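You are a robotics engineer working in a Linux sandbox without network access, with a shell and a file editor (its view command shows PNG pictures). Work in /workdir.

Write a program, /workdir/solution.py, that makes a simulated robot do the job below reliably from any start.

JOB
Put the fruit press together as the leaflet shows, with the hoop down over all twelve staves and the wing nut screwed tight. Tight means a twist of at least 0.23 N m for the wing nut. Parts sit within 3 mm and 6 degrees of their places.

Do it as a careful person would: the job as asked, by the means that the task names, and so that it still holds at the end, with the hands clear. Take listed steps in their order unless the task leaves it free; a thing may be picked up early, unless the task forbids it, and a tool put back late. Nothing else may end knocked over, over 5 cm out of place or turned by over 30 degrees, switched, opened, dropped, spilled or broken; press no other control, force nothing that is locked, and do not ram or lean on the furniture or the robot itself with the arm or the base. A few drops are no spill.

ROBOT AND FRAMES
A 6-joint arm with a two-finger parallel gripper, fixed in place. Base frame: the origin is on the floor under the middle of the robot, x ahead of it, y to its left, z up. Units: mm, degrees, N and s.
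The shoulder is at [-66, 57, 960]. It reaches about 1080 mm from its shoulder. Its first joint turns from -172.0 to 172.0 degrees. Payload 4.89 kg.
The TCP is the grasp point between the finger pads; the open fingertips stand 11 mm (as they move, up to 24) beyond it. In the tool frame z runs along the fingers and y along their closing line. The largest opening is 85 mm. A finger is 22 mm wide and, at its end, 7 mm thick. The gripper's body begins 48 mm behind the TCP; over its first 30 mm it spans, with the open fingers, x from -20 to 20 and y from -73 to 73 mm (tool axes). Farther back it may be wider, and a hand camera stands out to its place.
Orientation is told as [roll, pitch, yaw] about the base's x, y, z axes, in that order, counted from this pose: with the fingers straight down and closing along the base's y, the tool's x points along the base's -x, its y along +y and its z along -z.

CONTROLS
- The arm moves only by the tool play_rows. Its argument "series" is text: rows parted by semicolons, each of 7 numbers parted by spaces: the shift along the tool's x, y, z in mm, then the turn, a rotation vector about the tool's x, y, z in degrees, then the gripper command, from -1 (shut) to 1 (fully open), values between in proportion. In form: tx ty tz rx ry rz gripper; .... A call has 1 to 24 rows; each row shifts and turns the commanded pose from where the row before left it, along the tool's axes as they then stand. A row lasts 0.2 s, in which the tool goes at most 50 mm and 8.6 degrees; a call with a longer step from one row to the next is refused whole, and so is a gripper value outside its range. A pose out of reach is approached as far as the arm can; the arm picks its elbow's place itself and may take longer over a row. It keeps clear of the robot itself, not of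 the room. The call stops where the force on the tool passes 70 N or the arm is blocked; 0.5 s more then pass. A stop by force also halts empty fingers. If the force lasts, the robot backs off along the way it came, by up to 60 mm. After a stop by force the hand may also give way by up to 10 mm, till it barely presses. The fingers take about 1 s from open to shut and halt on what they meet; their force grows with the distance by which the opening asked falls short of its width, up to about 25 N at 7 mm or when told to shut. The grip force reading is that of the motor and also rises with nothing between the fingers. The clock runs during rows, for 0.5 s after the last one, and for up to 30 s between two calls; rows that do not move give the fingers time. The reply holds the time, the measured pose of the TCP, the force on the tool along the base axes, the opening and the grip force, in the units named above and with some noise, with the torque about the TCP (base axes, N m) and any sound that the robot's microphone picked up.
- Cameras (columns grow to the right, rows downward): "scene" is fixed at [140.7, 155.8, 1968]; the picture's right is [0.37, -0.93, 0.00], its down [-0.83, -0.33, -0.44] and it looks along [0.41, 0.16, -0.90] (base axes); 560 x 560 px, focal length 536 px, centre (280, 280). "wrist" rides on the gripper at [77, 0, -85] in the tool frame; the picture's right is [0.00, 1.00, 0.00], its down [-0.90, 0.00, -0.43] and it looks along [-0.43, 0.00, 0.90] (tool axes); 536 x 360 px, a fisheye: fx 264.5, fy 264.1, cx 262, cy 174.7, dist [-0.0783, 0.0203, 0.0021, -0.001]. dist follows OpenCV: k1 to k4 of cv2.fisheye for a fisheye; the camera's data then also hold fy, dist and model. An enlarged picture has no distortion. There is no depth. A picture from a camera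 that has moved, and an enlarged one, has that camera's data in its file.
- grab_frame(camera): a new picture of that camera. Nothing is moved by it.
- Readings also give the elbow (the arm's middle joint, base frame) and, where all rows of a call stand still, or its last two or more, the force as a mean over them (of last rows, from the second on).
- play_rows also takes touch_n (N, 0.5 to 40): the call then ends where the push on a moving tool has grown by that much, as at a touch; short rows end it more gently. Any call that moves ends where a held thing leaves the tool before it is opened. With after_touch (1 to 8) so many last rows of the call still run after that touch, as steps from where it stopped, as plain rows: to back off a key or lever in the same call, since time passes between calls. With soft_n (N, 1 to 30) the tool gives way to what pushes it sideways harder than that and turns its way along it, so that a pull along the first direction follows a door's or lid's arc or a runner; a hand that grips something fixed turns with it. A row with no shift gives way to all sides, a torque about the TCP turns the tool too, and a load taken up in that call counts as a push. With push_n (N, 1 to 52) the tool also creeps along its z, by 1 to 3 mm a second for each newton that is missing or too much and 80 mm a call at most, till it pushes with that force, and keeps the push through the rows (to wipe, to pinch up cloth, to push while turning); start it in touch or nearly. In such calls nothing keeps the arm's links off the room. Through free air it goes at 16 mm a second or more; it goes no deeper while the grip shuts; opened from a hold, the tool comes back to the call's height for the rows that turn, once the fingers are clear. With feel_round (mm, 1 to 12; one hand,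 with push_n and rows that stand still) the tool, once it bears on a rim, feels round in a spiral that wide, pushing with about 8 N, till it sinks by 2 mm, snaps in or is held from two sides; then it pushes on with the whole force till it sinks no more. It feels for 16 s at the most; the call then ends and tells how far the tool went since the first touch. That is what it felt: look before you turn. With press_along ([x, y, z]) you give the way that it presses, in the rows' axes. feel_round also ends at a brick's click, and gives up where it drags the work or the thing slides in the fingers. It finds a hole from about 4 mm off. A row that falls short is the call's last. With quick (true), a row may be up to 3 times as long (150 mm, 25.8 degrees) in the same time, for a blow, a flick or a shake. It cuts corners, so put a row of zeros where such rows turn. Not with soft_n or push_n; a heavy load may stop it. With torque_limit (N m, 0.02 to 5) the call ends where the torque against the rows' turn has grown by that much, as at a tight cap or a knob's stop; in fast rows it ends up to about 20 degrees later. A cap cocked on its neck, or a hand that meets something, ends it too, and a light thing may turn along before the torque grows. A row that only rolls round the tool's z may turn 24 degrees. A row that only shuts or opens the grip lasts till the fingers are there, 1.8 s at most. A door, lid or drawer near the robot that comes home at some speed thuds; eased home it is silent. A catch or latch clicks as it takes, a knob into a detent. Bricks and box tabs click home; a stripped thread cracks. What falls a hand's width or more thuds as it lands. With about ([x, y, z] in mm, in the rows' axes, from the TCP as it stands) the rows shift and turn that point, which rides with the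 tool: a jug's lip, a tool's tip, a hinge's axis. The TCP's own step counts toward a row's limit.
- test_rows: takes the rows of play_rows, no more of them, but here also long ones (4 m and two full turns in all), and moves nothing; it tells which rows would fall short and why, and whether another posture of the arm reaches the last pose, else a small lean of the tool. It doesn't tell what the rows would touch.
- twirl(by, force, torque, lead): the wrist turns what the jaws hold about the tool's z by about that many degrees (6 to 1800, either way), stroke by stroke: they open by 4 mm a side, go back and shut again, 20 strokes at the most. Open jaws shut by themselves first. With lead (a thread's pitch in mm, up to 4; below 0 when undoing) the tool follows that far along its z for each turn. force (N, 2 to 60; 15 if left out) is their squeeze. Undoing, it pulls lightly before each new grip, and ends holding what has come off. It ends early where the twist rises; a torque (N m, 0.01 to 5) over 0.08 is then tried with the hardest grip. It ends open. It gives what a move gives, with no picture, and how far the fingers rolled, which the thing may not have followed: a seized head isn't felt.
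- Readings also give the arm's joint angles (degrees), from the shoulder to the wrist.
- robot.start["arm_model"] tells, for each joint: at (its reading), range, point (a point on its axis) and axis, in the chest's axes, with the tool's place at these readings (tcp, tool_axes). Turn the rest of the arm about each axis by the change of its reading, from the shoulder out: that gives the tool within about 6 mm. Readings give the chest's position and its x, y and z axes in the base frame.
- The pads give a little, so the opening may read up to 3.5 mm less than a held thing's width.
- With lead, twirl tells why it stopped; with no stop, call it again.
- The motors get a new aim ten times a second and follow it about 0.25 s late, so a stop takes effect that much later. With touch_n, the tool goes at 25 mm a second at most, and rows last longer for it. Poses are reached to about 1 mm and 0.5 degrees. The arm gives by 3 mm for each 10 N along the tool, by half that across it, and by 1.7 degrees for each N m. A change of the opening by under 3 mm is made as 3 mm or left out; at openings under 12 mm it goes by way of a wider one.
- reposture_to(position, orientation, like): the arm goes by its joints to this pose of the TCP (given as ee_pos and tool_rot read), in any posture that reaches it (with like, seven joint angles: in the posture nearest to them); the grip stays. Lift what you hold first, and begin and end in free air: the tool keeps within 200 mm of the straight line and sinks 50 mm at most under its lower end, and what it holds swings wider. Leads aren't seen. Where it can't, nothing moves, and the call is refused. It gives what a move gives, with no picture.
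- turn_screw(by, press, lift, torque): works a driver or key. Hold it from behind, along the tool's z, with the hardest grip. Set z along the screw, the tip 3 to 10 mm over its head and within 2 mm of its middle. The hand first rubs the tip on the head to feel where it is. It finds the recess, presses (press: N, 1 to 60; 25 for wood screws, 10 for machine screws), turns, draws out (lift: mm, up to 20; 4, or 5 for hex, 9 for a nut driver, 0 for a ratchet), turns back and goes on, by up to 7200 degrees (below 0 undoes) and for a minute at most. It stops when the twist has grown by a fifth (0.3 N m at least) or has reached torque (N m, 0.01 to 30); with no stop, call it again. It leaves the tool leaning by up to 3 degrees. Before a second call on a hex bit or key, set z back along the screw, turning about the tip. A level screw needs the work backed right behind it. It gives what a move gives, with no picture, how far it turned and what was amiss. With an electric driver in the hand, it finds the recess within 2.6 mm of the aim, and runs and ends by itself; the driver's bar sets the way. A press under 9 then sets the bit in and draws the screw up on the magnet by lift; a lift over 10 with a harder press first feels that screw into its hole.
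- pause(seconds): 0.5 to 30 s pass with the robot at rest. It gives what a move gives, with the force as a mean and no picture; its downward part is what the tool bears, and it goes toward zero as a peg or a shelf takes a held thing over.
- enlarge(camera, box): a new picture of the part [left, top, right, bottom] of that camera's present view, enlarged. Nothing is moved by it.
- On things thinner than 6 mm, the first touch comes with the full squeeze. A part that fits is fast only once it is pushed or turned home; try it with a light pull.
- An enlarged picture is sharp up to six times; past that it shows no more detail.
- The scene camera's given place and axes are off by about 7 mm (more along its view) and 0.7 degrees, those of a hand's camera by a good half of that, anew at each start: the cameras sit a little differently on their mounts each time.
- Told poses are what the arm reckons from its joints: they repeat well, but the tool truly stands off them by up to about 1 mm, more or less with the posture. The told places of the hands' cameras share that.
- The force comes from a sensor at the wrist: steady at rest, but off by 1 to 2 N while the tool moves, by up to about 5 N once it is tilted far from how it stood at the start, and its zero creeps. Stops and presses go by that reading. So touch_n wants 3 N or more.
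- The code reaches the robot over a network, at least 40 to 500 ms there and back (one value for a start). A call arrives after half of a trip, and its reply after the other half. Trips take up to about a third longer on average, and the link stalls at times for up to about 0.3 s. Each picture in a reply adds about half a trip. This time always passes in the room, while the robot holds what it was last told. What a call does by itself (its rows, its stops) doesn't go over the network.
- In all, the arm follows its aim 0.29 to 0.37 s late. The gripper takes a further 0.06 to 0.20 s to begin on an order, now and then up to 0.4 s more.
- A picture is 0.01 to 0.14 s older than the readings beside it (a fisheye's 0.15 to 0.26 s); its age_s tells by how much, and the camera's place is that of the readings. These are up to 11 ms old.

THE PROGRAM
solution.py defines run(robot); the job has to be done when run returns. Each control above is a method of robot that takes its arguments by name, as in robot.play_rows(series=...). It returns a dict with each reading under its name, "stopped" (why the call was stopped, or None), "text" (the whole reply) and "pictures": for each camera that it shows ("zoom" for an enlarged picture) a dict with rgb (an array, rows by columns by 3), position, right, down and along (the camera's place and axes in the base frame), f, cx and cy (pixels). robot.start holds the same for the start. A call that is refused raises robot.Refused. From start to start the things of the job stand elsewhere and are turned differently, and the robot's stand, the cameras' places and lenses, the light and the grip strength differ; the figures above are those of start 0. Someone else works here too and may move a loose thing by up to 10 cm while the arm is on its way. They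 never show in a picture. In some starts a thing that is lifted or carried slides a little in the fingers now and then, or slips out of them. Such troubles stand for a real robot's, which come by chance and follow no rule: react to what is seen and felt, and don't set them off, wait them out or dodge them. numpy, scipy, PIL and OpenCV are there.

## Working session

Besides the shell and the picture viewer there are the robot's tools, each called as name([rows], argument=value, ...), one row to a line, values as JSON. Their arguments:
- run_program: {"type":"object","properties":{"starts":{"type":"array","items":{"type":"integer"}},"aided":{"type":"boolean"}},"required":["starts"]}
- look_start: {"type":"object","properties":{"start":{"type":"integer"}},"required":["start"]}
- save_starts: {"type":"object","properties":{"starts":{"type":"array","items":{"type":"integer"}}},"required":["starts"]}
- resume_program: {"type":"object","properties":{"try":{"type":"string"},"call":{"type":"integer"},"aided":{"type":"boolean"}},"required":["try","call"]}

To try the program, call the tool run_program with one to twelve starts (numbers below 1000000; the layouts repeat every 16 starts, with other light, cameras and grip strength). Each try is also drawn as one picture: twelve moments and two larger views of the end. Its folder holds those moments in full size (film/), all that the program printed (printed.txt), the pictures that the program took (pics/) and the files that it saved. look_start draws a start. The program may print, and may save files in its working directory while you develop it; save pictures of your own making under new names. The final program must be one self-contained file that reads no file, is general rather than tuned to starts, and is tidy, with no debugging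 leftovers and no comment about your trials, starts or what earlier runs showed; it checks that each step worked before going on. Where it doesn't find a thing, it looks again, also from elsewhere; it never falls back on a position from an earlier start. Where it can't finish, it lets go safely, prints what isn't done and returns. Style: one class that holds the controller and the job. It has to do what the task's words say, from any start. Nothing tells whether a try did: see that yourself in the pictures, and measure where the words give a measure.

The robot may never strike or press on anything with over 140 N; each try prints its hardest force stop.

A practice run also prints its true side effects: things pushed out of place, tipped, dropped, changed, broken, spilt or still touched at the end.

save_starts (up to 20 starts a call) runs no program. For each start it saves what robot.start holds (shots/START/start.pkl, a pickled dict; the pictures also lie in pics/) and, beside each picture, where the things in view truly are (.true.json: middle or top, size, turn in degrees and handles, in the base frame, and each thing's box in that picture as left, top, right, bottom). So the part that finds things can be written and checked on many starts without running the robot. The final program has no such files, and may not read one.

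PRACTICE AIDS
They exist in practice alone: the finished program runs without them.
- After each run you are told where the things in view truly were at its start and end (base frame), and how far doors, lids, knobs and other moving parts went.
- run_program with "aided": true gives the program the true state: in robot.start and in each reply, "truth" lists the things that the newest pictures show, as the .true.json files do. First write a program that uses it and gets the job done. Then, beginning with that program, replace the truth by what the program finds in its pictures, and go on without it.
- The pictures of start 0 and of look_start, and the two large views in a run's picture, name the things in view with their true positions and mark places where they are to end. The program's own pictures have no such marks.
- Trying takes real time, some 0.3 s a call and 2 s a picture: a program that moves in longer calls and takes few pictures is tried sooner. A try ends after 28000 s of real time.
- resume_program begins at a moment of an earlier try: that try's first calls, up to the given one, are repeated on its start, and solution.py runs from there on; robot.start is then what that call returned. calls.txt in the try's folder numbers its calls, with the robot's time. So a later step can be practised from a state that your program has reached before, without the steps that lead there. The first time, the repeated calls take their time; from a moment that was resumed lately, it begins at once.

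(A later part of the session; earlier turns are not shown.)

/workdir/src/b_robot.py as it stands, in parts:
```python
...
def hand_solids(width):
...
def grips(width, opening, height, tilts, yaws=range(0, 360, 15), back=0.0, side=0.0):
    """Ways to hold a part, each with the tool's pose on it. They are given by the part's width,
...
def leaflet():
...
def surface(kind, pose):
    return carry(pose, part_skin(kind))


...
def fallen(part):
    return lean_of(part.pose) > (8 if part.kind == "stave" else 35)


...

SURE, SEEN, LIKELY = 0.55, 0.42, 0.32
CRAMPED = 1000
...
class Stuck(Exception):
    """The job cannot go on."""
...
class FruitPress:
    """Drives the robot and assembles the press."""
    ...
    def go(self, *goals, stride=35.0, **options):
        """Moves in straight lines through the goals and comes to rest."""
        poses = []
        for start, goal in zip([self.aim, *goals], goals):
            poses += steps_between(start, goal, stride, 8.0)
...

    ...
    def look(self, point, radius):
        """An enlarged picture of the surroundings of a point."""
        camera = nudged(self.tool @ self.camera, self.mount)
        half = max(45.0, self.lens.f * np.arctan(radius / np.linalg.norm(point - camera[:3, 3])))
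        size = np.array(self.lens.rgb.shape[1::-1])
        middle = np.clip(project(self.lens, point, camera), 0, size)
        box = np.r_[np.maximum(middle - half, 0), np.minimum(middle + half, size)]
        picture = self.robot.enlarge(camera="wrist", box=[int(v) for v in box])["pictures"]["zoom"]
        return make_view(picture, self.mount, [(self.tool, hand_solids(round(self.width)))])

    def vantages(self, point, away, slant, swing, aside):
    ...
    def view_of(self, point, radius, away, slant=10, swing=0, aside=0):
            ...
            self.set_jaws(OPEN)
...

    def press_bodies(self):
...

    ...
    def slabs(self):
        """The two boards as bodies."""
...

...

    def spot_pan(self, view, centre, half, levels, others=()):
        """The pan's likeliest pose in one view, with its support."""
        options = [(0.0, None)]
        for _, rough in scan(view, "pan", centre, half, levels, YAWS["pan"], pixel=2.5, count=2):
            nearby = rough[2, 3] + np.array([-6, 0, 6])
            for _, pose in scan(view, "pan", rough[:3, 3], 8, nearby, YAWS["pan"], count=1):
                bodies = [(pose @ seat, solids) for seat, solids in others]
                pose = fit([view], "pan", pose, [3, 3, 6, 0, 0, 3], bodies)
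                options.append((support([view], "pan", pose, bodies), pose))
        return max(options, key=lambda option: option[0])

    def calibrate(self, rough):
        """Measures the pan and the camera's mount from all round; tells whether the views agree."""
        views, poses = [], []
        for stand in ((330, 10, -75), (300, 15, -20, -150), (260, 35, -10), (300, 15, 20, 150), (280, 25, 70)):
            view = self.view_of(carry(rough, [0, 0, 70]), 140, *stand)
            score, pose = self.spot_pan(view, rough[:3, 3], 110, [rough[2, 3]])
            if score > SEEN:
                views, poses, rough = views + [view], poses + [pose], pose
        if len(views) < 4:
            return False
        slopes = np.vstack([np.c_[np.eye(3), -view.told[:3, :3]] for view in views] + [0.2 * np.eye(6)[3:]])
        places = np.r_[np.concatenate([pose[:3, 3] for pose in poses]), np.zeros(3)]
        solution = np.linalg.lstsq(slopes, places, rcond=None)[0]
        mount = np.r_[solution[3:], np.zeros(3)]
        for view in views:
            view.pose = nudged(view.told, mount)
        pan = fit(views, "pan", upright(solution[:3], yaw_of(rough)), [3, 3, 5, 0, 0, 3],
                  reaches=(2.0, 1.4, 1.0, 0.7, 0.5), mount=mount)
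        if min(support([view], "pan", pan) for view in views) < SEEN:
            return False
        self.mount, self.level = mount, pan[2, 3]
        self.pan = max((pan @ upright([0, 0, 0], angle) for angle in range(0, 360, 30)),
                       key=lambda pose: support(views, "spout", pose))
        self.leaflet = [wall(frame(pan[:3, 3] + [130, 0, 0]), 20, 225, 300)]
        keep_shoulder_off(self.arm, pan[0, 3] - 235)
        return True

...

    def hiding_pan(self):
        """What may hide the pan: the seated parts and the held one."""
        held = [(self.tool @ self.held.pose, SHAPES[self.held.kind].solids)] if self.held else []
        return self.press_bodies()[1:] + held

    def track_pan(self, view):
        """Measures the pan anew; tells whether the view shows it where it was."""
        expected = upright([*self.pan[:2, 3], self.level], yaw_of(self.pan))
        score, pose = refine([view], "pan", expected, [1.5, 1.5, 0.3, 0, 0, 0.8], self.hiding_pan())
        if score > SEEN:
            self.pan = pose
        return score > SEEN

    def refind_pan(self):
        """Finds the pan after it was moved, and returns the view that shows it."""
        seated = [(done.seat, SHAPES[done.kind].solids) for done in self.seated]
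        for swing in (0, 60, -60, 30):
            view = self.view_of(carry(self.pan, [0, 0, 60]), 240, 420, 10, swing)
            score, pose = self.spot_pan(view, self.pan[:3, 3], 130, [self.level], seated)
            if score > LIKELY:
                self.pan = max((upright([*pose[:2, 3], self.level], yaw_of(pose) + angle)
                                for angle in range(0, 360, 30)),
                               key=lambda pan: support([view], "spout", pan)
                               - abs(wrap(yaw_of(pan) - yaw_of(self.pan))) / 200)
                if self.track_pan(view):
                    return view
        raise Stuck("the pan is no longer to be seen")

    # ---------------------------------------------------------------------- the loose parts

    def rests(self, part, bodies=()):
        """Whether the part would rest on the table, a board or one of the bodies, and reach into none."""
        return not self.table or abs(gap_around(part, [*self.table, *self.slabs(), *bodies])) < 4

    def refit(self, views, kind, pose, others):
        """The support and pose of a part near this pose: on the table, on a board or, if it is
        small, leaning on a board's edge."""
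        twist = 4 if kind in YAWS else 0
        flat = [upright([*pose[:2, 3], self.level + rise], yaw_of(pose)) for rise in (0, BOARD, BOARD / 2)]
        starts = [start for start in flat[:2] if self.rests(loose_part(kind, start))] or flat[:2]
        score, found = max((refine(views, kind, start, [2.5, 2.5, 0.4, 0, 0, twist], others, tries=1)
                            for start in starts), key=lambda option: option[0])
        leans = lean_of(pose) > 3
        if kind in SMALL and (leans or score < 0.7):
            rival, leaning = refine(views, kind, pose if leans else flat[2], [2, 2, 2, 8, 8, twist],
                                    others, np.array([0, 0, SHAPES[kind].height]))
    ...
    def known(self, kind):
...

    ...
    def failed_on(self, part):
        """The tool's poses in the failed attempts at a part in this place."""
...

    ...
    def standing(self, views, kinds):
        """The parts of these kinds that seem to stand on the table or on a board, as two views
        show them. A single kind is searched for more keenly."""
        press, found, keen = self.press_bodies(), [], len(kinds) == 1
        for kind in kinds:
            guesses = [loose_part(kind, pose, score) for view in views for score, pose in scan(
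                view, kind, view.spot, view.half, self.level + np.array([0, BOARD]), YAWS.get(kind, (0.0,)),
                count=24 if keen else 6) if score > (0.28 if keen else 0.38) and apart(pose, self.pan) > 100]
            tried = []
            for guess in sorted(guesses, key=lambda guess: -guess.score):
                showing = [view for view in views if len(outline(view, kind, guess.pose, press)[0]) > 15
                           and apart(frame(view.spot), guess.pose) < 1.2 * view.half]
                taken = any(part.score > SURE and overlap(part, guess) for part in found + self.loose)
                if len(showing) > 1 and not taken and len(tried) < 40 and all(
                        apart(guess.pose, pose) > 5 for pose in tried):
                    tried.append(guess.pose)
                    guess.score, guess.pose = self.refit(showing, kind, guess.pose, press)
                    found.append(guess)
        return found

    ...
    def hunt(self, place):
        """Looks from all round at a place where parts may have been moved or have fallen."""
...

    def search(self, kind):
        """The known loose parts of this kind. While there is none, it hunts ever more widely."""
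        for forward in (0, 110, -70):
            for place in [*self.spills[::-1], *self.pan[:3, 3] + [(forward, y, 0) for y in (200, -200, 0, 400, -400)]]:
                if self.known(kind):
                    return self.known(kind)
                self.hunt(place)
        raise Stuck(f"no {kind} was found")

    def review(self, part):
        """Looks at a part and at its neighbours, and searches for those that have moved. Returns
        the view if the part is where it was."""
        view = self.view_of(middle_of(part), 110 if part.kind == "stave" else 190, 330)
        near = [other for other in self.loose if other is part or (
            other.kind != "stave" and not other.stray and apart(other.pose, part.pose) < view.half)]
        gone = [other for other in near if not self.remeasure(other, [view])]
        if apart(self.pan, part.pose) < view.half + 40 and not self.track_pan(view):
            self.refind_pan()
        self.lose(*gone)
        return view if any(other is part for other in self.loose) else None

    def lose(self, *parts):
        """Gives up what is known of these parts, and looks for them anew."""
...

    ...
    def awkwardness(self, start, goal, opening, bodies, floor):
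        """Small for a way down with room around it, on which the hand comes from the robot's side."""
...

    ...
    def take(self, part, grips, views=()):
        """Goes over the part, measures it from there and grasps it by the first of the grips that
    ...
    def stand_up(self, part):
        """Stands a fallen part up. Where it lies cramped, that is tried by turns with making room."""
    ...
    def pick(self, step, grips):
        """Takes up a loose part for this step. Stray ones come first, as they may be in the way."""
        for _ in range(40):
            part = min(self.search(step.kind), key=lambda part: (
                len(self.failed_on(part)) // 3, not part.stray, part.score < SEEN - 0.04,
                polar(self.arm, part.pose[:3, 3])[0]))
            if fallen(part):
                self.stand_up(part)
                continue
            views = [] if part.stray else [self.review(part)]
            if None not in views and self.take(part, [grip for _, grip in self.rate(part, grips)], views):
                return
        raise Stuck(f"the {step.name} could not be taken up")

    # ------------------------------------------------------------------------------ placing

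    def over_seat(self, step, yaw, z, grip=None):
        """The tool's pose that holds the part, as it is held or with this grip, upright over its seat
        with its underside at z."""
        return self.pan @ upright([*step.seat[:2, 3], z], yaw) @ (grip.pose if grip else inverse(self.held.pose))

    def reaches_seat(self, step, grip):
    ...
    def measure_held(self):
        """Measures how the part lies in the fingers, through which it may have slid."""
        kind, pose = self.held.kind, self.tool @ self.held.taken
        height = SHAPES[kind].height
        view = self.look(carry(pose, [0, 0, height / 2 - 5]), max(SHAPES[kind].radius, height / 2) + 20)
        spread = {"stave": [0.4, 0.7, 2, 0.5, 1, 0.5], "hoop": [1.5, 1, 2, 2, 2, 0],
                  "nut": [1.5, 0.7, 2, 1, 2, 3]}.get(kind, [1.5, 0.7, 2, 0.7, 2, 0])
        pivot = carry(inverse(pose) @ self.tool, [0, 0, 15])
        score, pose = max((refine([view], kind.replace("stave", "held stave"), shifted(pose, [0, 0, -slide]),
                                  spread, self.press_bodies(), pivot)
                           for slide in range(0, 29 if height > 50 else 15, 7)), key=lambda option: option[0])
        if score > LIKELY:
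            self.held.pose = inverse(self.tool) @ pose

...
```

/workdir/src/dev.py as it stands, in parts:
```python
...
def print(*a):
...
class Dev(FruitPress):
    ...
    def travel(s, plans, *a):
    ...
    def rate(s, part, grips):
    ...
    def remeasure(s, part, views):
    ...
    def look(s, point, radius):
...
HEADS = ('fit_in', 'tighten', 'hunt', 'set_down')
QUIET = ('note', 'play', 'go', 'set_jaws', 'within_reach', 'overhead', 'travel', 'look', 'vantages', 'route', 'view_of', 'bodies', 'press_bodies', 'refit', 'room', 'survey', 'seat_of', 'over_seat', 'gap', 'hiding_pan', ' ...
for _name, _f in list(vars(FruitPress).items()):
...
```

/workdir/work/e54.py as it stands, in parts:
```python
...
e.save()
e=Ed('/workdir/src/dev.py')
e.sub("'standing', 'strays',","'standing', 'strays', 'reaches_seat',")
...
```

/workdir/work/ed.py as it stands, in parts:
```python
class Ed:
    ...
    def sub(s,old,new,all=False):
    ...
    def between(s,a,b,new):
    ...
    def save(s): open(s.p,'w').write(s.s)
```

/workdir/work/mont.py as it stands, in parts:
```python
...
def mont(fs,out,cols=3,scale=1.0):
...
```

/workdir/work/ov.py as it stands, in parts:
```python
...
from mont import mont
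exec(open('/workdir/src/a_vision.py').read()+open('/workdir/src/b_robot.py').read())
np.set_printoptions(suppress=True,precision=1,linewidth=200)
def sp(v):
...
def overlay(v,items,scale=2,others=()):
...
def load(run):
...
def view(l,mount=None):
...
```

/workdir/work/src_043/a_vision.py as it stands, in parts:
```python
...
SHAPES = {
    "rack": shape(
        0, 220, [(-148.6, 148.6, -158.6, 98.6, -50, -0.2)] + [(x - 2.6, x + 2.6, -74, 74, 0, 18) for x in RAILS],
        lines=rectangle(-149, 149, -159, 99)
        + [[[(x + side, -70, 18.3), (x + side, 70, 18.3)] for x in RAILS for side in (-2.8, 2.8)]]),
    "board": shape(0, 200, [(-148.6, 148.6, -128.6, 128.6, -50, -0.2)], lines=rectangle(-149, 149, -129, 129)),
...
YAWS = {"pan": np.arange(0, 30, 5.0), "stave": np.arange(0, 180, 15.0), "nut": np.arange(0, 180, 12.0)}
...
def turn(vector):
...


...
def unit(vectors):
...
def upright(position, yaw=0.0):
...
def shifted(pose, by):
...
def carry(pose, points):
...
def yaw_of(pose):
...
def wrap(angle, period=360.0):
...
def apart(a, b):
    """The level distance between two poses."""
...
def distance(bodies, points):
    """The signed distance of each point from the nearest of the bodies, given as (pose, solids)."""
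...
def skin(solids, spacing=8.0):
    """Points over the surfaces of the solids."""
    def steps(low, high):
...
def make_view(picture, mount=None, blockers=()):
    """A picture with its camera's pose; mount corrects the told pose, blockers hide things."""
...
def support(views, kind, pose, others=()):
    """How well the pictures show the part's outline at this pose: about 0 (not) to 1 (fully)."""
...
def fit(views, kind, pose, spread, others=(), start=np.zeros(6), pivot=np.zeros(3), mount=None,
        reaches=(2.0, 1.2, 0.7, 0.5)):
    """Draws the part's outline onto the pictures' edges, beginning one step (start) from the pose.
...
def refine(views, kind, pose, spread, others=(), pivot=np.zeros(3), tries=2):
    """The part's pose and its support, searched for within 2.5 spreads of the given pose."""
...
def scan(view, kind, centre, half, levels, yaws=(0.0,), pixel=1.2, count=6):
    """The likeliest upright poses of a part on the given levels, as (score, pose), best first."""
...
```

```bash
cd /workdir && sed -n 185,420p src/a_vision.py
```

```text
    def steps(low, high):
        return np.linspace(low, high, int(np.ceil((high - low) / spacing)) + 1)

    points = []
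    for solid in solids:
        if len(solid) == 4:
            angles = steps(0, 2 * np.pi * solid[1]) / solid[1]
            points += [(solid[1] * np.cos(a), solid[1] * np.sin(a), z)
                       for a in angles for z in steps(*solid[2:])]
        else:
            grid = np.stack(np.meshgrid(*map(steps, solid[::2], solid[1::2])), -1).reshape(-1, 3)
            points += list(grid[((grid == solid[::2]) | (grid == solid[1::2])).any(1)])
    return np.array(points)


# --------------------------------------------------------------------------------- pictures

def make_view(picture, mount=None, blockers=()):
    """A picture with its camera's pose; mount corrects the told pose, blockers hide things."""
    told = frame(picture["position"], np.c_[picture["right"], picture["down"], picture["along"]])
    image = cv2.GaussianBlur(np.sqrt(picture["rgb"].astype(np.float32)) * 16, (0, 0), 0.8)
    return SimpleNamespace(
        rgb=picture["rgb"], image=image, field=edge_field(image), told=told, blockers=blockers,
        pose=told if mount is None else nudged(told, mount), f=picture["f"],
        centre=np.array([picture["cx"], picture["cy"]]), lens=picture.get("dist"))


def project(view, points, camera=None):
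    local = carry(inverse(view.pose if camera is None else camera), points)
    flat = local[..., :2] / np.maximum(local[..., 2:], 1.0)
    if view.lens is not None:
        spread = np.linalg.norm(flat, axis=-1, keepdims=True) + 1e-9
        angle = np.arctan(spread)
        flat = flat / spread * angle * np.polyval([*view.lens[::-1], 1], angle ** 2)
    return flat * view.f + view.centre


def pixel_size(view, point):
    return np.linalg.norm(point - view.pose[:3, 3]) / view.f


def in_picture(view, pixels, margin=3):
    size = np.array(view.rgb.shape[1::-1])
    return ((pixels > margin) & (pixels < size - 1 - margin)).all(-1)


def sample(image, pixels):
    grid = np.atleast_3d(pixels) if pixels.ndim == 3 else pixels[:, None]
    values = cv2.remap(image, grid.astype(np.float32), None, cv2.INTER_LINEAR,
                       borderMode=cv2.BORDER_REPLICATE)
    return values if pixels.ndim == 3 else values[:, 0]


def edge_field(image):
    """Per pixel, the doubled direction of the colour gradient, of length 0 (flat) to 1 (an edge)."""
    gx, gy = (cv2.Sobel(image, cv2.CV_32F, *order, scale=1 / 8) for order in ((1, 0), (0, 1)))
    field = np.dstack([(gx * gx - gy * gy).sum(2), 2 * (gx * gy).sum(2)])
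    square = np.linalg.norm(field, axis=2, keepdims=True) + 1e-6
    return field / (square + max(2.0, 6 * float(np.median(square))))


def doubled(normals):
    return np.stack([normals[..., 0] ** 2 - normals[..., 1] ** 2,
                     2 * normals[..., 0] * normals[..., 1]], -1)


@lru_cache(maxsize=None)
def fixed_outline(kind):
    """Rows of point, direction and group number along a part's circles and lines."""
    rows = []
    for group, (r, z) in enumerate(SHAPES[kind].circles):
        for a in np.linspace(0, 2 * np.pi, int(20 + r), endpoint=False):
            rows.append([r * np.cos(a), r * np.sin(a), z, -np.sin(a), np.cos(a), 0, group])
    for group, lines in enumerate(SHAPES[kind].lines, len(SHAPES[kind].circles)):
        for start, end in np.array(lines, float):
            length = np.linalg.norm(end - start)
            count = int(2.5 + length / 6) if kind == "pan" else int(3 + length / 5)
            rows += [[*(start + (end - start) * (i + 0.5) / count), *(end - start) / length, group]
                     for i in range(count)]
    return np.array(rows)


def balanced(groups):
    """Weights for outline points, by which a long group does not drown the short ones."""
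    groups = groups.astype(int)
    return 1 / np.sqrt(np.bincount(groups)[groups])


def outline(view, kind, pose, others=()):
    """The points, directions and groups of the part's outline that the view can see."""
    eye = carry(inverse(pose), view.pose[:3, 3])
    rows = [fixed_outline(kind)]
    for r, z0, z1 in SHAPES[kind].sides:
        if np.hypot(*eye[:2]) > 1.5 * r:
            for side in (-1, 1):
                a = np.arctan2(eye[1], eye[0]) + side * np.arccos(r / np.hypot(*eye[:2]))
                rows.append([[r * np.cos(a), r * np.sin(a), z, 0, 0, 1, rows[0][-1, 6] + 1]
                             for z in np.linspace(z0, z1, int(3 + (z1 - z0) / 5))])
    rows = np.vstack(rows)
    rows = rows[in_picture(view, project(view, carry(pose, rows[:, :3])))]
    points = carry(pose, rows[:, :3])
    rays = view.pose[:3, 3] - points
    lengths = np.linalg.norm(rays, axis=1)
    near = np.cumsum(np.linspace(0.8, 7, 44))[:, None, None] * rays / lengths[:, None] + points
    seen = distance([(pose, SHAPES[kind].solids)], near).min(0, initial=1) > -0.05
    others = [body for body in others if apart(body[0], pose) < 260]
    seen &= distance(others, near).min(0, initial=9) > 1.0
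    if view.blockers:
        far = np.minimum(np.linspace(40, 160, 25)[:, None], lengths) / lengths
        seen &= distance(view.blockers, view.pose[:3, 3] - far[..., None] * rays).min(0, initial=9) > 0.3
    return rows[seen, :3], rows[seen, 3:6], rows[seen, 6].astype(int)


def traced(view, pose, points, directions):
    """Where outline points lie in the picture, and the outline's normals there."""
    pixels = project(view, carry(pose, points))
    along = unit(project(view, carry(pose, points + 0.5 * directions)) - pixels)
    return pixels, np.stack([-along[..., 1], along[..., 0]], -1)


def nearest_edges(view, pixels, normals, reach):
    """For each pixel, the offset along its normal to the likeliest edge, and whether one is there."""
    offsets = np.arange(-np.ceil(reach) - 1.5, np.ceil(reach) + 1.6, 0.5)
    along = np.c_[-normals[:, 1], normals[:, 0]]
    profile = sum(sample(view.image, (pixels + k * along)[:, None] + offsets[:, None] * normals[:, None])
                  for k in (-1.5, 0, 1.5)) / 3
    slope = np.linalg.norm(profile[:, 2:] - profile[:, :-2], axis=2)
    before, here, after = slope[:, :-2], slope[:, 1:-1], slope[:, 2:]
    offsets = offsets[2:-2]
    merit = np.where((here >= before) & (here > after) & (here > 2),
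                     np.sqrt(here) * np.exp(-(offsets / reach) ** 2), 0)
    rows, best = np.arange(len(pixels)), merit.argmax(1)
    before, here, after = before[rows, best], here[rows, best], after[rows, best]
    fine = 0.25 * (before - after) / np.minimum(before - 2 * here + after, -1e-6)
    return offsets[best] + fine, merit[rows, best] > 0


def support(views, kind, pose, others=()):
    """How well the pictures show the part's outline at this pose: about 0 (not) to 1 (fully)."""
    values, groups = [], []
    for view in views:
        points, directions, group = outline(view, kind, pose, others)
        if len(points):
            pixels, normals = traced(view, pose, points, directions)
            offset, found = nearest_edges(view, pixels, normals, 1.5)
            close = found * np.exp(-(offset / max(1.0, 0.6 / pixel_size(view, pose[:3, 3]))) ** 2)
            there = pixels + (found * offset)[:, None] * normals
            values.append(close * (sample(view.field, there) * doubled(normals)).sum(1))
            groups.append(group)
    if sum(map(len, values)) < 16:
        return 0.0
    return float(np.average(np.concatenate(values), weights=balanced(np.concatenate(groups))))


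def fit(views, kind, pose, spread, others=(), start=np.zeros(6), pivot=np.zeros(3), mount=None,
        reaches=(2.0, 1.2, 0.7, 0.5)):
    """Draws the part's outline onto the pictures' edges, beginning one step (start) from the pose.
    spread is the doubt about the pose along and about its own axes, which go through the pivot.
    With mount, the camera's mount is fitted too, in place."""
    spread = np.r_[spread, [5, 5, 5, 0.5, 0.5, 0.5] if mount is not None else np.zeros(6)]
    free = np.flatnonzero(spread)
    state = np.r_[start, np.zeros(6) if mount is None else mount]

    def pose_at(state):
        return nudged(pose @ frame(pivot), state[:6]) @ frame(-pivot)

    def pixels_at(view, points, state):
        camera = None if mount is None else nudged(view.told, state[6:])
        return project(view, carry(pose_at(state), points), camera)

    outlines = [outline(view, kind, pose_at(state), others) for view in views]
    for reach in reaches:
        slopes, misses = [np.zeros((0, len(free)))], [np.zeros(0)]
        for view, (points, directions, _) in zip(views, outlines):
            if len(points) < 6:
                continue
            pixels, normals = traced(view, pose_at(state), points, directions)
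            pixel = pixel_size(view, carry(pose, points.mean(0)))
            offset, found = nearest_edges(view, pixels, normals, max(1.3, reach / pixel))
            moved = [((pixels_at(view, points, state + 0.01 * np.eye(12)[i]) - pixels) * normals).sum(1)
                     for i in free]
            slopes.append(np.array(moved).T[found] * pixel / 0.01)
            misses.append(offset[found] * pixel)
        slopes, misses, step = np.vstack(slopes), np.concatenate(misses), np.zeros(len(free))
        for scale in reach * np.array([1, 0.6, 0.4, 0.3, 0.3]):
            weighted = slopes.T / (1 + ((misses - slopes @ step) / scale) ** 2) / 0.5 ** 2
            step = np.linalg.solve(weighted @ slopes + np.diag(spread[free] ** -2.0),
                                   weighted @ misses - state[free] / spread[free] ** 2)
        state[free] += step
        if mount is not None:
            mount[:] = state[6:]
            for view in views:
                view.pose = nudged(view.told, mount)
    return pose_at(state)


def refine(views, kind, pose, spread, others=(), pivot=np.zeros(3), tries=2):
    """The part's pose and its support, searched for within 2.5 spreads of the given pose."""
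    spread = np.array(spread, float)
    lever = np.sqrt(((fixed_outline(kind)[:, None, :3] - pivot) ** 2 * (1 - np.eye(3))).sum(2).max(0))
    travel = 2.5 * spread * np.r_[1, 1, 1, np.radians(lever)]
    grain = next(g for g in np.arange(0.6, 9, 0.2) if np.prod(2 * (travel // g) + 1) < 5000)
    axes = [np.arange(-n, n + 1) * 2.5 * s / max(n, 1) for n, s in zip(travel // grain, spread)]
    steps = np.stack(np.meshgrid(*axes, indexing="ij"), -1).reshape(-1, 6)
    rotations = Rotation.from_rotvec(steps[:, 3:], degrees=True).as_matrix()
    scores = -0.004 * ((steps / np.maximum(spread, 1e-6)) ** 2).sum(1)
    for view in views:
        points, directions, groups = outline(view, kind, pose, others)
        keep = slice(None, None, len(points) // 150 + 1)
        points, directions, groups = points[keep], directions[keep], groups[keep]
        if len(points) > 5:
            normals = traced(view, pose, points, directions)[1]
            moved = (points - pivot) @ rotations.transpose(0, 2, 1) + pivot + steps[:, None, :3]
            field = cv2.GaussianBlur(view.field, (0, 0), 0.4 * grain / pixel_size(view, pose[:3, 3]))
            meeting = (sample(field, project(view, carry(pose, moved))) * doubled(normals)).sum(2)
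            scores += np.average(meeting, 1, balanced(groups)) / len(views)
    scores = scores.reshape([len(axis) for axis in axes])
    peaks = np.flatnonzero(scores == maximum_filter(scores, 3))
    fits = [fit(views, kind, pose, spread, others, steps[i], pivot, reaches=(grain, 0.8, 0.6, 0.5))
            for i in peaks[np.argsort(-scores.flat[peaks])][:tries]]
    return max(((support(views, kind, found, others), found) for found in fits), key=lambda item: item[0])


def plan_view(view, centre, half, z, pixel):
    """The picture as seen from straight above on the level z; rows run along x, columns along y."""
    steps = np.arange(-half, half, pixel)
    grid = np.stack(np.meshgrid(centre[0] + steps, centre[1] + steps, [z], indexing="ij"), -1)[:, :, 0]
    pixels = project(view, grid)
    coarse = pixel / pixel_size(view, [*centre[:2], z])
    image = cv2.GaussianBlur(view.image, (0, 0), 0.4 * coarse) if coarse > 1.5 else view.image
    return sample(image, pixels), in_picture(view, pixels), grid


def scan(view, kind, centre, half, levels, yaws=(0.0,), pixel=1.2, count=6):
    """The likeliest upright poses of a part on the given levels, as (score, pose), best first."""
    rows = fixed_outline(kind)
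```

```bash
cd /workdir/work && cat > o5.py <<'E'
from ov import *
ims=[]
L=load('043_start515'); steps=leaflet()
for i in (86,87,89):
    l=L[i]; v=view(l); pan=L[85]['pan']
    oth=[(pan@s.seat,SHAPES[s.kind].solids) for s in steps[:l['nseated']]]+[(l['tool']@l['held'][1],SHAPES['hoop'].solids)]
    ims.append(cv2.resize(overlay(v,[('pan',pan)],1.5,oth),(430,430),interpolation=cv2.INTER_AREA))
L=load('043_start514')
for i in (136,138,140):
    ims.append(cv2.resize(overlay(view(L[i]),[],1),(430,430),interpolation=cv2.INTER_AREA))
mont(ims,'/workdir/work/v.png',3)
E
python o5.py; sed -n 361,368p ../runs/043_start514/trace.txt | cut -c1-200
python - <<'E'
import glob,re,collections,numpy as np
D=collections.defaultdict(list)
for f in sorted(glob.glob('/workdir/runs/03[68]_*/trace.txt')+glob.glob('/workdir/runs/043_*/trace.txt')):
    st=None; prev=''
    for l in open(f):
        m=re.search(r'> (fit_in|tighten)\(([a-z]+)',l)
        if m: st=m.group(2) if m.group(1)=='fit_in' else 'tighten'
        m=re.search(r'track_pan.*= (True|False).* s\[([0-9.]+)',l)
        if m: D[(st,'held' if 'measure_held' in prev else 'other')].append(float(m.group(2)))
        prev=l
for k,v in D.items(): print(k,len(v),np.round(np.sort(v)[:9],2),np.median(v))
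E
```

```text
#581 t1344 real1591 > fit_in(washer)
      #584 track_pan(view136) = True  pan<430.8,317.4,898.3 y-179.8 l0.0> s[0.76]
    #584 review(washer<331.1,320.4,898.5 y-0.0 l0.0>s0.76) = view136
    #584 rate washer<331.1,320.4,898.5 y-0.0 l0.0>s0.76 n63 cost 1063 w40 o56 <321.5,320.4,925.1 y-0.0 l25.0> room 0.1 0.5s
    #587 t1362 play{'touch_n': 6} n9 ok=False <323.1,322.2,972.4 y0.1 l24.8> err[ 1.6  1.8 16.8][-0.4 -0.2  0.3] F[ 0.7 -0.2  1.8] M[0.10 0.20 0.04] w56.4
    #587 travel = None
      forget washer<331.1,320.4,898.5 y-0.0 l0.0>s0.76
    #587 t1362 real1607 > hunt([331.1 320.4 903.5])
('strainer', 'other') 56 [0.46 0.48 0.51 0.56 0.58 0.58 0.58 0.59 0.59] 0.7
('strainer', 'held') 32 [0.55 0.64 0.65 0.66 0.66 0.68 0.71 0.72 0.74] 0.77
('ram', 'held') 29 [0.5  0.5  0.52 0.52 0.53 0.54 0.55 0.55 0.56] 0.6
('ram', 'other') 29 [0.58 0.62 0.63 0.64 0.65 0.66 0.67 0.68 0.68] 0.72
('stave', 'held') 350 [0.51 0.52 0.53 0.54 0.54 0.55 0.55 0.56 0.56] 0.72
('stave', 'other') 366 [0.48 0.51 0.52 0.52 0.52 0.53 0.53 0.55 0.55] 0.71
('hoop', 'held') 29 [0.42 0.45 0.45 0.47 0.48 0.48 0.48 0.48 0.49] 0.54
('hoop', 'other') 35 [0.33 0.59 0.59 0.59 0.6  0.63 0.65 0.65 0.66] 0.69
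('block', 'other') 161 [0.5  0.54 0.56 0.56 0.57 0.58 0.58 0.6  0.61] 0.72
('block', 'held') 86 [0.52 0.53 0.53 0.53 0.54 0.55 0.58 0.58 0.58] 0.69
('washer', 'held') 27 [0.56 0.68 0.69 0.69 0.7  0.71 0.72 0.72 0.73] 0.75
('washer', 'other') 66 [0.57 0.58 0.59 0.6  0.61 0.62 0.62 0.64 0.64] 0.73
('wing', 'held') 27 [0.56 0.61 0.64 0.65 0.66 0.66 0.67 0.68 0.69] 0.72
('wing', 'other') 45 [0.55 0.55 0.56 0.59 0.6  0.62 0.62 0.62 0.63] 0.7
('tighten', 'other') 81 [0.6  0.6  0.61 0.62 0.62 0.62 0.63 0.63 0.63] 0.74
```

View /workdir/work/v.png

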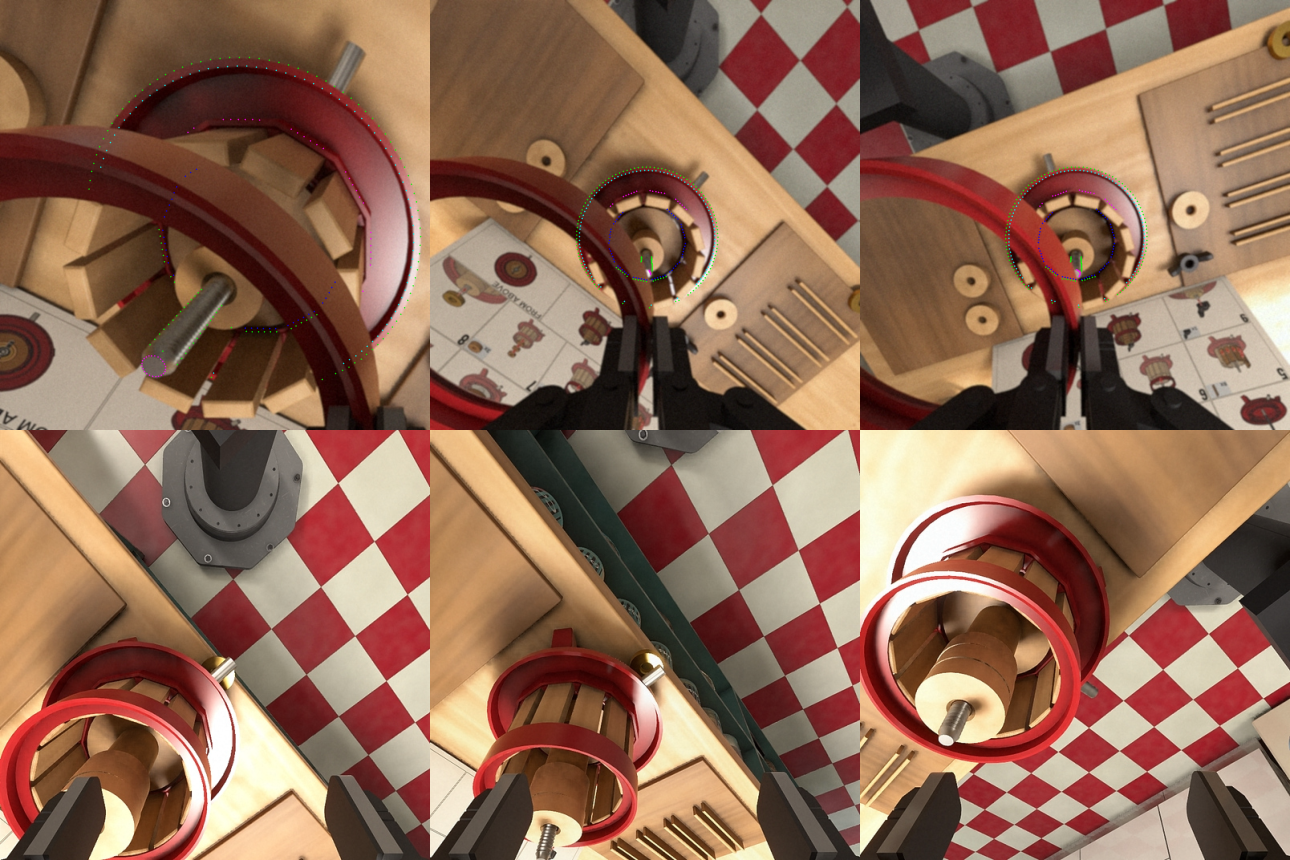

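```bash
cd /workdir/work && python - <<'E'
from ed import Ed
e=Ed('/workdir/src/a_vision.py')
e.sub("np.linspace(40, 160, 25)[:, None]","np.linspace(40, 220, 46)[:, None]")
e.save()
E
cat > o6.py <<'E'
from ov import *
steps=leaflet(); rng=np.random.default_rng(0); R=[]
for d in sorted(glob.glob('/workdir/runs/043_*')+glob.glob('/workdir/runs/038_*'))[:]:
    L=pickle.load(open(d+'/log.pkl','rb')); out=[]
    for i,l in enumerate(L):
        if l['held'] and l['held'][0] in('hoop','ram') and L[i-1]['held'] and l['pan'] is not None and i+1<len(L):
            if l['held'][0]=='ram' and d[-3:] not in('515','513','514'): continue
            v=view(l); oth=[(l['pan']@s.seat,SHAPES[s.kind].solids) for s in steps[:l['nseated']]]
            held=(l['tool']@l['held'][1],SHAPES[l['held'][0]].solids); sp_=[1.5,1.5,.3,0,0,.8]
            a,pa=refine([v],'pan',l['pan'],sp_,oth+[held]); v.blockers=v.blockers+[held]
            b,pb=refine([v],'pan',l['pan'],sp_,oth)
            null=[]
            for r in (6,10,25):
                t=rng.uniform(0,6.28); p=shifted(l['pan'],[r*np.cos(t),r*np.sin(t),0])
                s,q=refine([v],'pan',p,sp_,[(p@s.seat,SHAPES[s.kind].solids) for s in steps[:l['nseated']]]); null.append(f"{s:.2f}/{apart(q,pb):.0f}")
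            out.append(f"{l['held'][0]} v{i} {a:.2f}->{b:.2f} d{apart(pa,pb):.1f} null {' '.join(null)}")
    print(d[-3:],' | '.join(out))
E
python o6.py; sed -n 420,445p ../src/a_vision.py
```

```text
501 hoop v95 0.58->0.71 d0.0 null 0.67/0 0.20/10 0.15/26
504 hoop v86 0.53->0.68 d0.0 null 0.24/4 0.14/8 0.12/27
505 hoop v95 0.56->0.67 d0.0 null 0.61/0 0.14/6 0.05/27
506 hoop v86 0.61->0.72 d0.0 null 0.30/3 0.21/5 0.09/28
507 hoop v91 0.57->0.68 d0.0 null 0.63/0 0.17/6 0.10/29
508 hoop v88 0.54->0.65 d0.0 null 0.21/4 0.22/5 0.07/24
509 hoop v92 0.47->0.62 d0.0 null 0.18/4 0.12/8 0.11/27
510 hoop v86 0.45->0.58 d0.0 null 0.57/0 0.17/6 0.08/24
511 hoop v86 0.48->0.61 d0.0 null 0.58/0 0.14/13 0.08/29
512 hoop v86 0.59->0.71 d0.0 null 0.25/4 0.16/6 0.08/24
513 ram v21 0.52->0.68 d0.0 null 0.23/2 0.16/5 0.06/25 | hoop v86 0.45->0.52 d0.0 null 0.19/3 0.09/6 0.05/23
514 ram v26 0.63->0.77 d0.0 null 0.26/2 0.19/5 0.07/28 | hoop v91 0.61->0.75 d0.0 null 0.64/0 0.23/4 0.05/26
515 ram v21 0.50->0.57 d0.0 null 0.32/1 0.08/6 0.09/26 | hoop v86 0.41->0.52 d0.0 null 0.47/0 0.13/6 0.06/29 | hoop v87 0.41->0.49 d0.0 null 0.34/4 0.20/5 0.09/21 | hoop v88 0.47->0.56 d0.0 null 0.54/0 0.22/6 0.07/25 | hoop v89 0.36->0.44 d0.1 null 0.39/0 0.18/6 0.07/22
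516 hoop v113 0.49->0.65 d0.0 null 0.17/4 0.16/6 0.14/29
517 hoop v98 0.56->0.64 d0.0 null 0.57/0 0.16/10 0.09/22
518 hoop v86 0.58->0.74 d0.0 null 0.27/4 0.14/6 0.08/25
519 hoop v101 0.53->0.62 d0.0 null 0.21/4 0.16/7 0.09/26
520 hoop v86 0.47->0.58 d0.0 null 0.55/0 0.19/6 0.10/25
521 hoop v91 0.55->0.68 d0.0 null 0.58/0 0.16/6 0.07/24
522 hoop v86 0.55->0.65 d0.0 null 0.59/0 0.18/4 0.09/25
523 hoop v86 0.45->0.55 d0.0 null 0.27/3 0.13/6 0.07/28
    rows = fixed_outline(kind)
    rows = rows[(np.abs(rows[:, 5]) < 0.7) & (rows[:, 2] > 1) & (rows[:, 2] < 200)]
    heights = np.where(rows[:, 5] == 0, rows[:, 2], np.round(rows[:, 2] / 6) * 6)
    weights = balanced(rows[:, 6])
    size = int(np.hypot(rows[:, 0], rows[:, 1]).max() / pixel) + 2
    found = []
    for level in levels:
        scores = np.zeros(len(yaws), object)
        for z in np.unique(heights):
            image, valid, grid = plan_view(view, centre, half + size * pixel, level + z, pixel)
            field = cv2.GaussianBlur(edge_field(image) * valid[..., None], (0, 0), 0.6)
            layer = heights == z
            for i, yaw in enumerate(yaws):
                spots = np.rint(rows[layer, :3] @ turn([0, 0, yaw]).T / pixel).astype(int) + size
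                normals = unit((rows[layer, 3:6] @ turn([0, 0, yaw]).T)[:, :2] * [1, -1])
                kernel = np.zeros((2 * size + 1, 2 * size + 1, 2), np.float32)
                np.add.at(kernel, (spots[:, 0], spots[:, 1]), doubled(normals) * weights[layer, None])
                scores[i] = scores[i] + cv2.matchTemplate(field, kernel, cv2.TM_CCORR)
        scores = np.array(list(scores)) / weights.sum()
        best = scores.max(0)
        for i, j in np.argwhere((best == maximum_filter(best, int(14 / pixel))) & (best > 0.15)):
            found.append((float(best[i, j]), upright([*grid[i + size, j + size, :2], level],
                                                     yaws[scores[:, i, j].argmax()])))
    return sorted(found, key=lambda item: -item[0])[:count]
```

```bash
cd /workdir/work && sed -n 160,184p ../src/a_vision.py && python - <<'E'
from ed import Ed
e=Ed()
e.sub('''        return make_view(picture, self.mount, [(self.tool, hand_solids(round(self.width)))])
''','''        held = [(self.tool @ self.held.pose, SHAPES[self.held.kind].solids)] if self.held else []
        return make_view(picture, self.mount, [(self.tool, hand_solids(round(self.width))), *held])
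''')
e.sub('''        view = self.look(carry(pose, [0, 0, height / 2 - 5]), max(SHAPES[kind].radius, height / 2) + 20)
''','''        view = self.look(carry(pose, [0, 0, height / 2 - 5]), max(SHAPES[kind].radius, height / 2) + 20)
        view.blockers = view.blockers[:1]
''')
e.between('    def spot_pan(self','    def calibrate','''    def spot_pan(self, view, centre, half, levels, doubt=6.0):
        """The pan's likeliest pose in one view, with its support; its height is known but for the doubt."""
        options = [(0.0, None)]
        for _, rough in scan(view, "pan", centre, half, levels, YAWS["pan"], pixel=2.5, count=2):
            nearby = rough[2, 3] + np.array([-doubt, 0, doubt])
            for _, pose in scan(view, "pan", rough[:3, 3], 8, nearby, YAWS["pan"], count=1):
                bodies = [(pose @ done.seat, SHAPES[done.kind].solids) for done in self.seated]
                pose = fit([view], "pan", pose, [3, 3, doubt, 0, 0, 3], bodies)
                options.append((support([view], "pan", pose, bodies), pose))
        return max(options, key=lambda option: option[0])

''')
e.between('    def hiding_pan(self):','    # ---------------------------------------------------------------------- the loose parts','''    def track_pan(self, view):
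        """Measures the pan anew; tells whether the view shows it where it was."""
        expected = upright([*self.pan[:2, 3], self.level], yaw_of(self.pan))
        score, pose = refine([view], "pan", expected, [1.5, 1.5, 0.3, 0, 0, 0.8], self.press_bodies()[1:])
        if score > TRACKED:
            self.pan = pose
        return score > TRACKED

    def refind_pan(self):
        """Finds the pan after it was moved, and returns a close view that shows it."""
        place, yaw = self.pan[:3, 3], yaw_of(self.pan)
        for swing in (0, 60, -60, 30, -30):
            view = self.view_of(place + [0, 0, 60], 240, 420, 10, swing)
            score, pose = self.spot_pan(view, place, 130, [self.level], 0.3)
            if score < 0.2:
                continue
            turns = [0, *wrap(yaw_of(pose) - yaw + np.arange(0, 360, 30))]
            angle = max(turns, key=lambda angle: support([view], "spout", upright(pose[:3, 3], yaw + angle))
                        - abs(angle) / 200)
            self.pan = upright(pose[:3, 3], yaw + angle)
            view = self.view_of(carry(self.pan, [0, 0, 100]), 125, 300, 20, swing)
            if self.track_pan(view):
                return view
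        raise Stuck("the pan is no longer to be seen")

    def covered(self, points, shift=0):
        """How far these points reach in under the pan, as it stands or shifted."""
        return SHAPES["pan"].radius - np.linalg.norm((points - self.pan[:3, 3] - shift)[:, :2], axis=1).min()

    def pushes(self, points):
        """The ways to push the pan off these points to a free place, best first: the tool's first
        pose at the rim, and the shift."""
        others = self.slabs() + self.leaflet + [(part.pose, SHAPES[part.kind].solids) for part in self.loose
                                                if self.covered(surface(part.kind, part.pose)) < 0]
        rim, options = carry(self.pan, skin([(0, 102, 3, 55)], 18)), []
        for angle in range(0, 360, 15):
            way, best = turn([0, 0, angle])[:, 0], (8, None)
            for shift in np.arange(15, 106, 10)[:, None] * way:
                if distance(others, rim + shift).min() < 0 or distance(self.table, rim + shift - [0, 0, 60]).max() > 0:
                    break
                gain = self.covered(points) - max(self.covered(points, shift), -12) - 0.1 * np.linalg.norm(shift)
                best = max(best, (gain, shift), key=lambda option: option[0])
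            for grip in grips(60, 60, 34, (15, 25, 35), [angle], back=-115) if best[1] is not None else ():
                start, shift = shifted(grip.pose, self.pan[:3, 3]), best[1] + 7 * way
                cost = max(self.awkwardness(shifted(start, [0, 0, 80]), start, 60, self.bodies(), self.level),
                           self.awkwardness(*[shifted(start, shift)] * 2, 60, others, self.level))
                if cost < CRAMPED:
                    options.append((cost / 5 - best[0], start, shift))
        return [option[1:] for option in sorted(options, key=lambda option: option[0])]

    def uncover(self, points):
        """Pushes the pan off these points, with both fingertips on its rim. Tells whether there was a way to."""
        pushes, self.opening = self.pushes(points), 60
        chosen = self.travel([shifted(start, [0, 0, 80]), start, shifted(start, shift)] for start, shift in pushes)
        if chosen is None:
            return False
        start, shift = pushes[chosen]
        if self.go(start, touch_n=6):
            self.go(shifted(start, shift), stride=5, touch_n=35)
        self.go(shifted(self.aim, -12 * unit(shift)), shifted(self.aim, [0, 0, 80] - 12 * unit(shift)), stride=15)
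        self.refind_pan()
        return True

''')
e.sub('SURE, SEEN, LIKELY = 0.55, 0.42, 0.32','SURE, SEEN, TRACKED, LIKELY = 0.55, 0.42, 0.39, 0.32')
e.sub('apart(pose, self.pan) > 100]','apart(pose, self.pan) > 80]')
e.between('    def search(self, kind):','    def review','''    def search(self, kind):
        """The known loose parts of this kind. While there is none, it hunts ever more widely, and at
        last under the pan."""
        for forward in (0, 110, -70):
            for place in [*self.spills[::-1], *self.pan[:3, 3] + [(forward, y, 0) for y in (200, -200, 0, 400, -400)]]:
                if self.known(kind):
                    return self.known(kind)
                self.hunt(place)
        place = self.pan[:3, 3]
        if not self.known(kind) and self.uncover(place[None]):
            self.hunt(2 * place - self.pan[:3, 3])
        if not self.known(kind):
            raise Stuck(f"no {kind} was found")
        return self.known(kind)

''')
e.sub('''        gone = [other for other in near if not self.remeasure(other, [view])]
        if apart(self.pan, part.pose) < view.half + 40 and not self.track_pan(view):
            self.refind_pan()
        self.lose(*gone)
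''','''        if apart(self.pan, part.pose) < view.half + 40 and not self.track_pan(view):
            self.refind_pan()
        self.lose(*(other for other in near if not self.remeasure(other, [view])))
''')
e.sub('''            if fallen(part):
                self.stand_up(part)
                continue
            views = [] if part.stray else [self.review(part)]
            if None not in views and self.take(part, [grip for _, grip in self.rate(part, grips)], views):
                return
''','''            views = [] if part.stray else [self.review(part)]
            if None in views:
                continue
            points = surface(part.kind, part.pose)
            trapped = points[:, 2].max() < self.level + 32 and self.covered(points) > -1
            if trapped and (not fallen(part) or len(self.failed_on(part)) % 3 == 2) and self.uncover(points):
                continue
            if fallen(part):
                self.stand_up(part)
            elif self.take(part, [grip for _, grip in self.rate(part, grips)], views):
                return
''')
e.save()
e=Ed('/workdir/src/dev.py')
e.sub("'measure_board')","'measure_board', 'covered', 'pushes')")
e.save()
E
cat > o7.py <<'E'
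from ov import *
class R:
    start=pickle.load(open('/workdir/shots/2/start.pkl','rb'))
d=FruitPress(R)
st=pickle.load(open('/workdir/runs/043_start514/state_0581.pkl','rb')); d.__dict__.update(st); d.steps=leaflet(); d.seated=d.steps[:len(d.seated)]
print(sp(d.pan),[(p.kind,sp(p.pose)) for p in d.loose],sp(d.boards[0].pose))
for pts in (surface('washer',d.known('washer')[0].pose), d.pan[:3,3][None]):
    t=time.time(); P=d.pushes(pts); print(len(P),time.time()-t,d.covered(pts))
    for s,sh in P[:5]: print(sp(s),sh,d.covered(pts,sh-7*unit(sh)))
E
python o7.py
```

```text
    return np.linalg.norm(a[:2, 3] - b[:2, 3])


def overturned(kind):
    """A part's pose on itself, upside down."""
    return frame([0, 0, SHAPES[kind].height], turn([180, 0, 0]))


def distance(bodies, points):
    """The signed distance of each point from the nearest of the bodies, given as (pose, solids)."""
    nearest = np.full(points.shape[:-1], np.inf)
    for pose, solids in bodies:
        x, y, z = np.moveaxis(carry(inverse(pose), points), -1, 0)
        for solid in solids:
            along = (np.hypot(x, y), z) if len(solid) == 4 else (x, y, z)
            bounds = [-np.inf, *solid[1:]] if len(solid) == 4 and solid[0] == 0 else solid
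            gaps = np.array([np.maximum(low - v, v - high)
                             for v, low, high in zip(along, bounds[::2], bounds[1::2])])
            outside = np.sqrt((np.maximum(gaps, 0) ** 2).sum(0))
            nearest = np.minimum(nearest, outside + np.minimum(gaps.max(0), 0))
    return nearest


def skin(solids, spacing=8.0):
    """Points over the surfaces of the solids."""
<431.0,317.6,898.6 y-179.9 l0.0> [('nut', '<618.3,781.0,898.4 y164.2 l0.0>'), ('washer', '<331.1,320.4,898.5 y-0.0 l0.0>')] <504.5,653.8,908.4 y-0.1 l0.0>
19 0.42223358154296875 22.059751890697115
<324.5,256.0,954.4 y30.0 l155.0> [45. 26.  0.] -18.358137632195778
<344.0,230.5,954.4 y45.0 l155.0> [36.8 36.8  0. ] -12.857483393552272
<369.5,211.0,954.4 y60.0 l155.0> [31.  53.7  0. ] -13.128450145246248
<311.1,317.6,953.8 y-0.0 l165.0> [42.  0.  0.] -12.92443644944079
<398.4,195.9,954.4 y75.0 l145.0> [21.2 79.2  0. ] -16.12297923585386
22 0.45483994483947754 102.0
<324.5,256.0,954.4 y30.0 l155.0> [97. 56.  0.] -3.000000000062485
<344.0,230.5,954.4 y45.0 l155.0> [79.2 79.2  0. ] -3.0000000000624993
<327.1,257.6,953.8 y30.0 l165.0> [97. 56.  0.] -3.000000000062485
<346.2,232.8,953.8 y45.0 l165.0> [79.2 79.2  0. ] -3.0000000000624993
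<311.1,317.6,953.8 y-0.0 l165.0> [112.   0.   0.] -3.0000000000624993
```

```bash
cd /workdir; ls; wc -l src/*.py; cat work/build.py; ls runs | tail -30
```

```text
pics
runs
shots
solution.py
src
start0
trace.txt
work
   677 src/a_vision.py
  1167 src/b_robot.py
   138 src/dev.py
  1982 total
"""build.py            -> final solution
   build.py dev [extra.py] [state.pkl] -> dev build"""
import sys,re
s=open('/workdir/src/a_vision.py').read()+open('/workdir/src/b_robot.py').read()
if len(sys.argv)>1:
    extra=''
    for a in sys.argv[2:]:
        if a.endswith('.py'): extra+=open(a).read()+'\n'
        elif a.endswith('.pkl'): extra+=f"RESUME = {open(a,'rb').read()!r}\nRESUME_CALL = {int(re.findall(r'state_(\d+)',a)[0])}\n"
        else: extra+=a+'\n'
    s+=open('/workdir/src/dev.py').read().replace('#EXTRA#',extra)
open('/workdir/solution.py','w').write(s)
compile(s,'solution.py','exec')
038_start507
038_start508
038_start509
038_start510
038_start511
039_start432
039_start433
039_start434
039_start435
040_start432
040_start435
040_start437
041_start432
041_start435
041_start437
042_start432
042_start435
042_start437
043_start512
043_start513
043_start514
043_start515
043_start516
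043_start517
043_start518
043_start519
043_start520
043_start521
043_start522
043_start523
```

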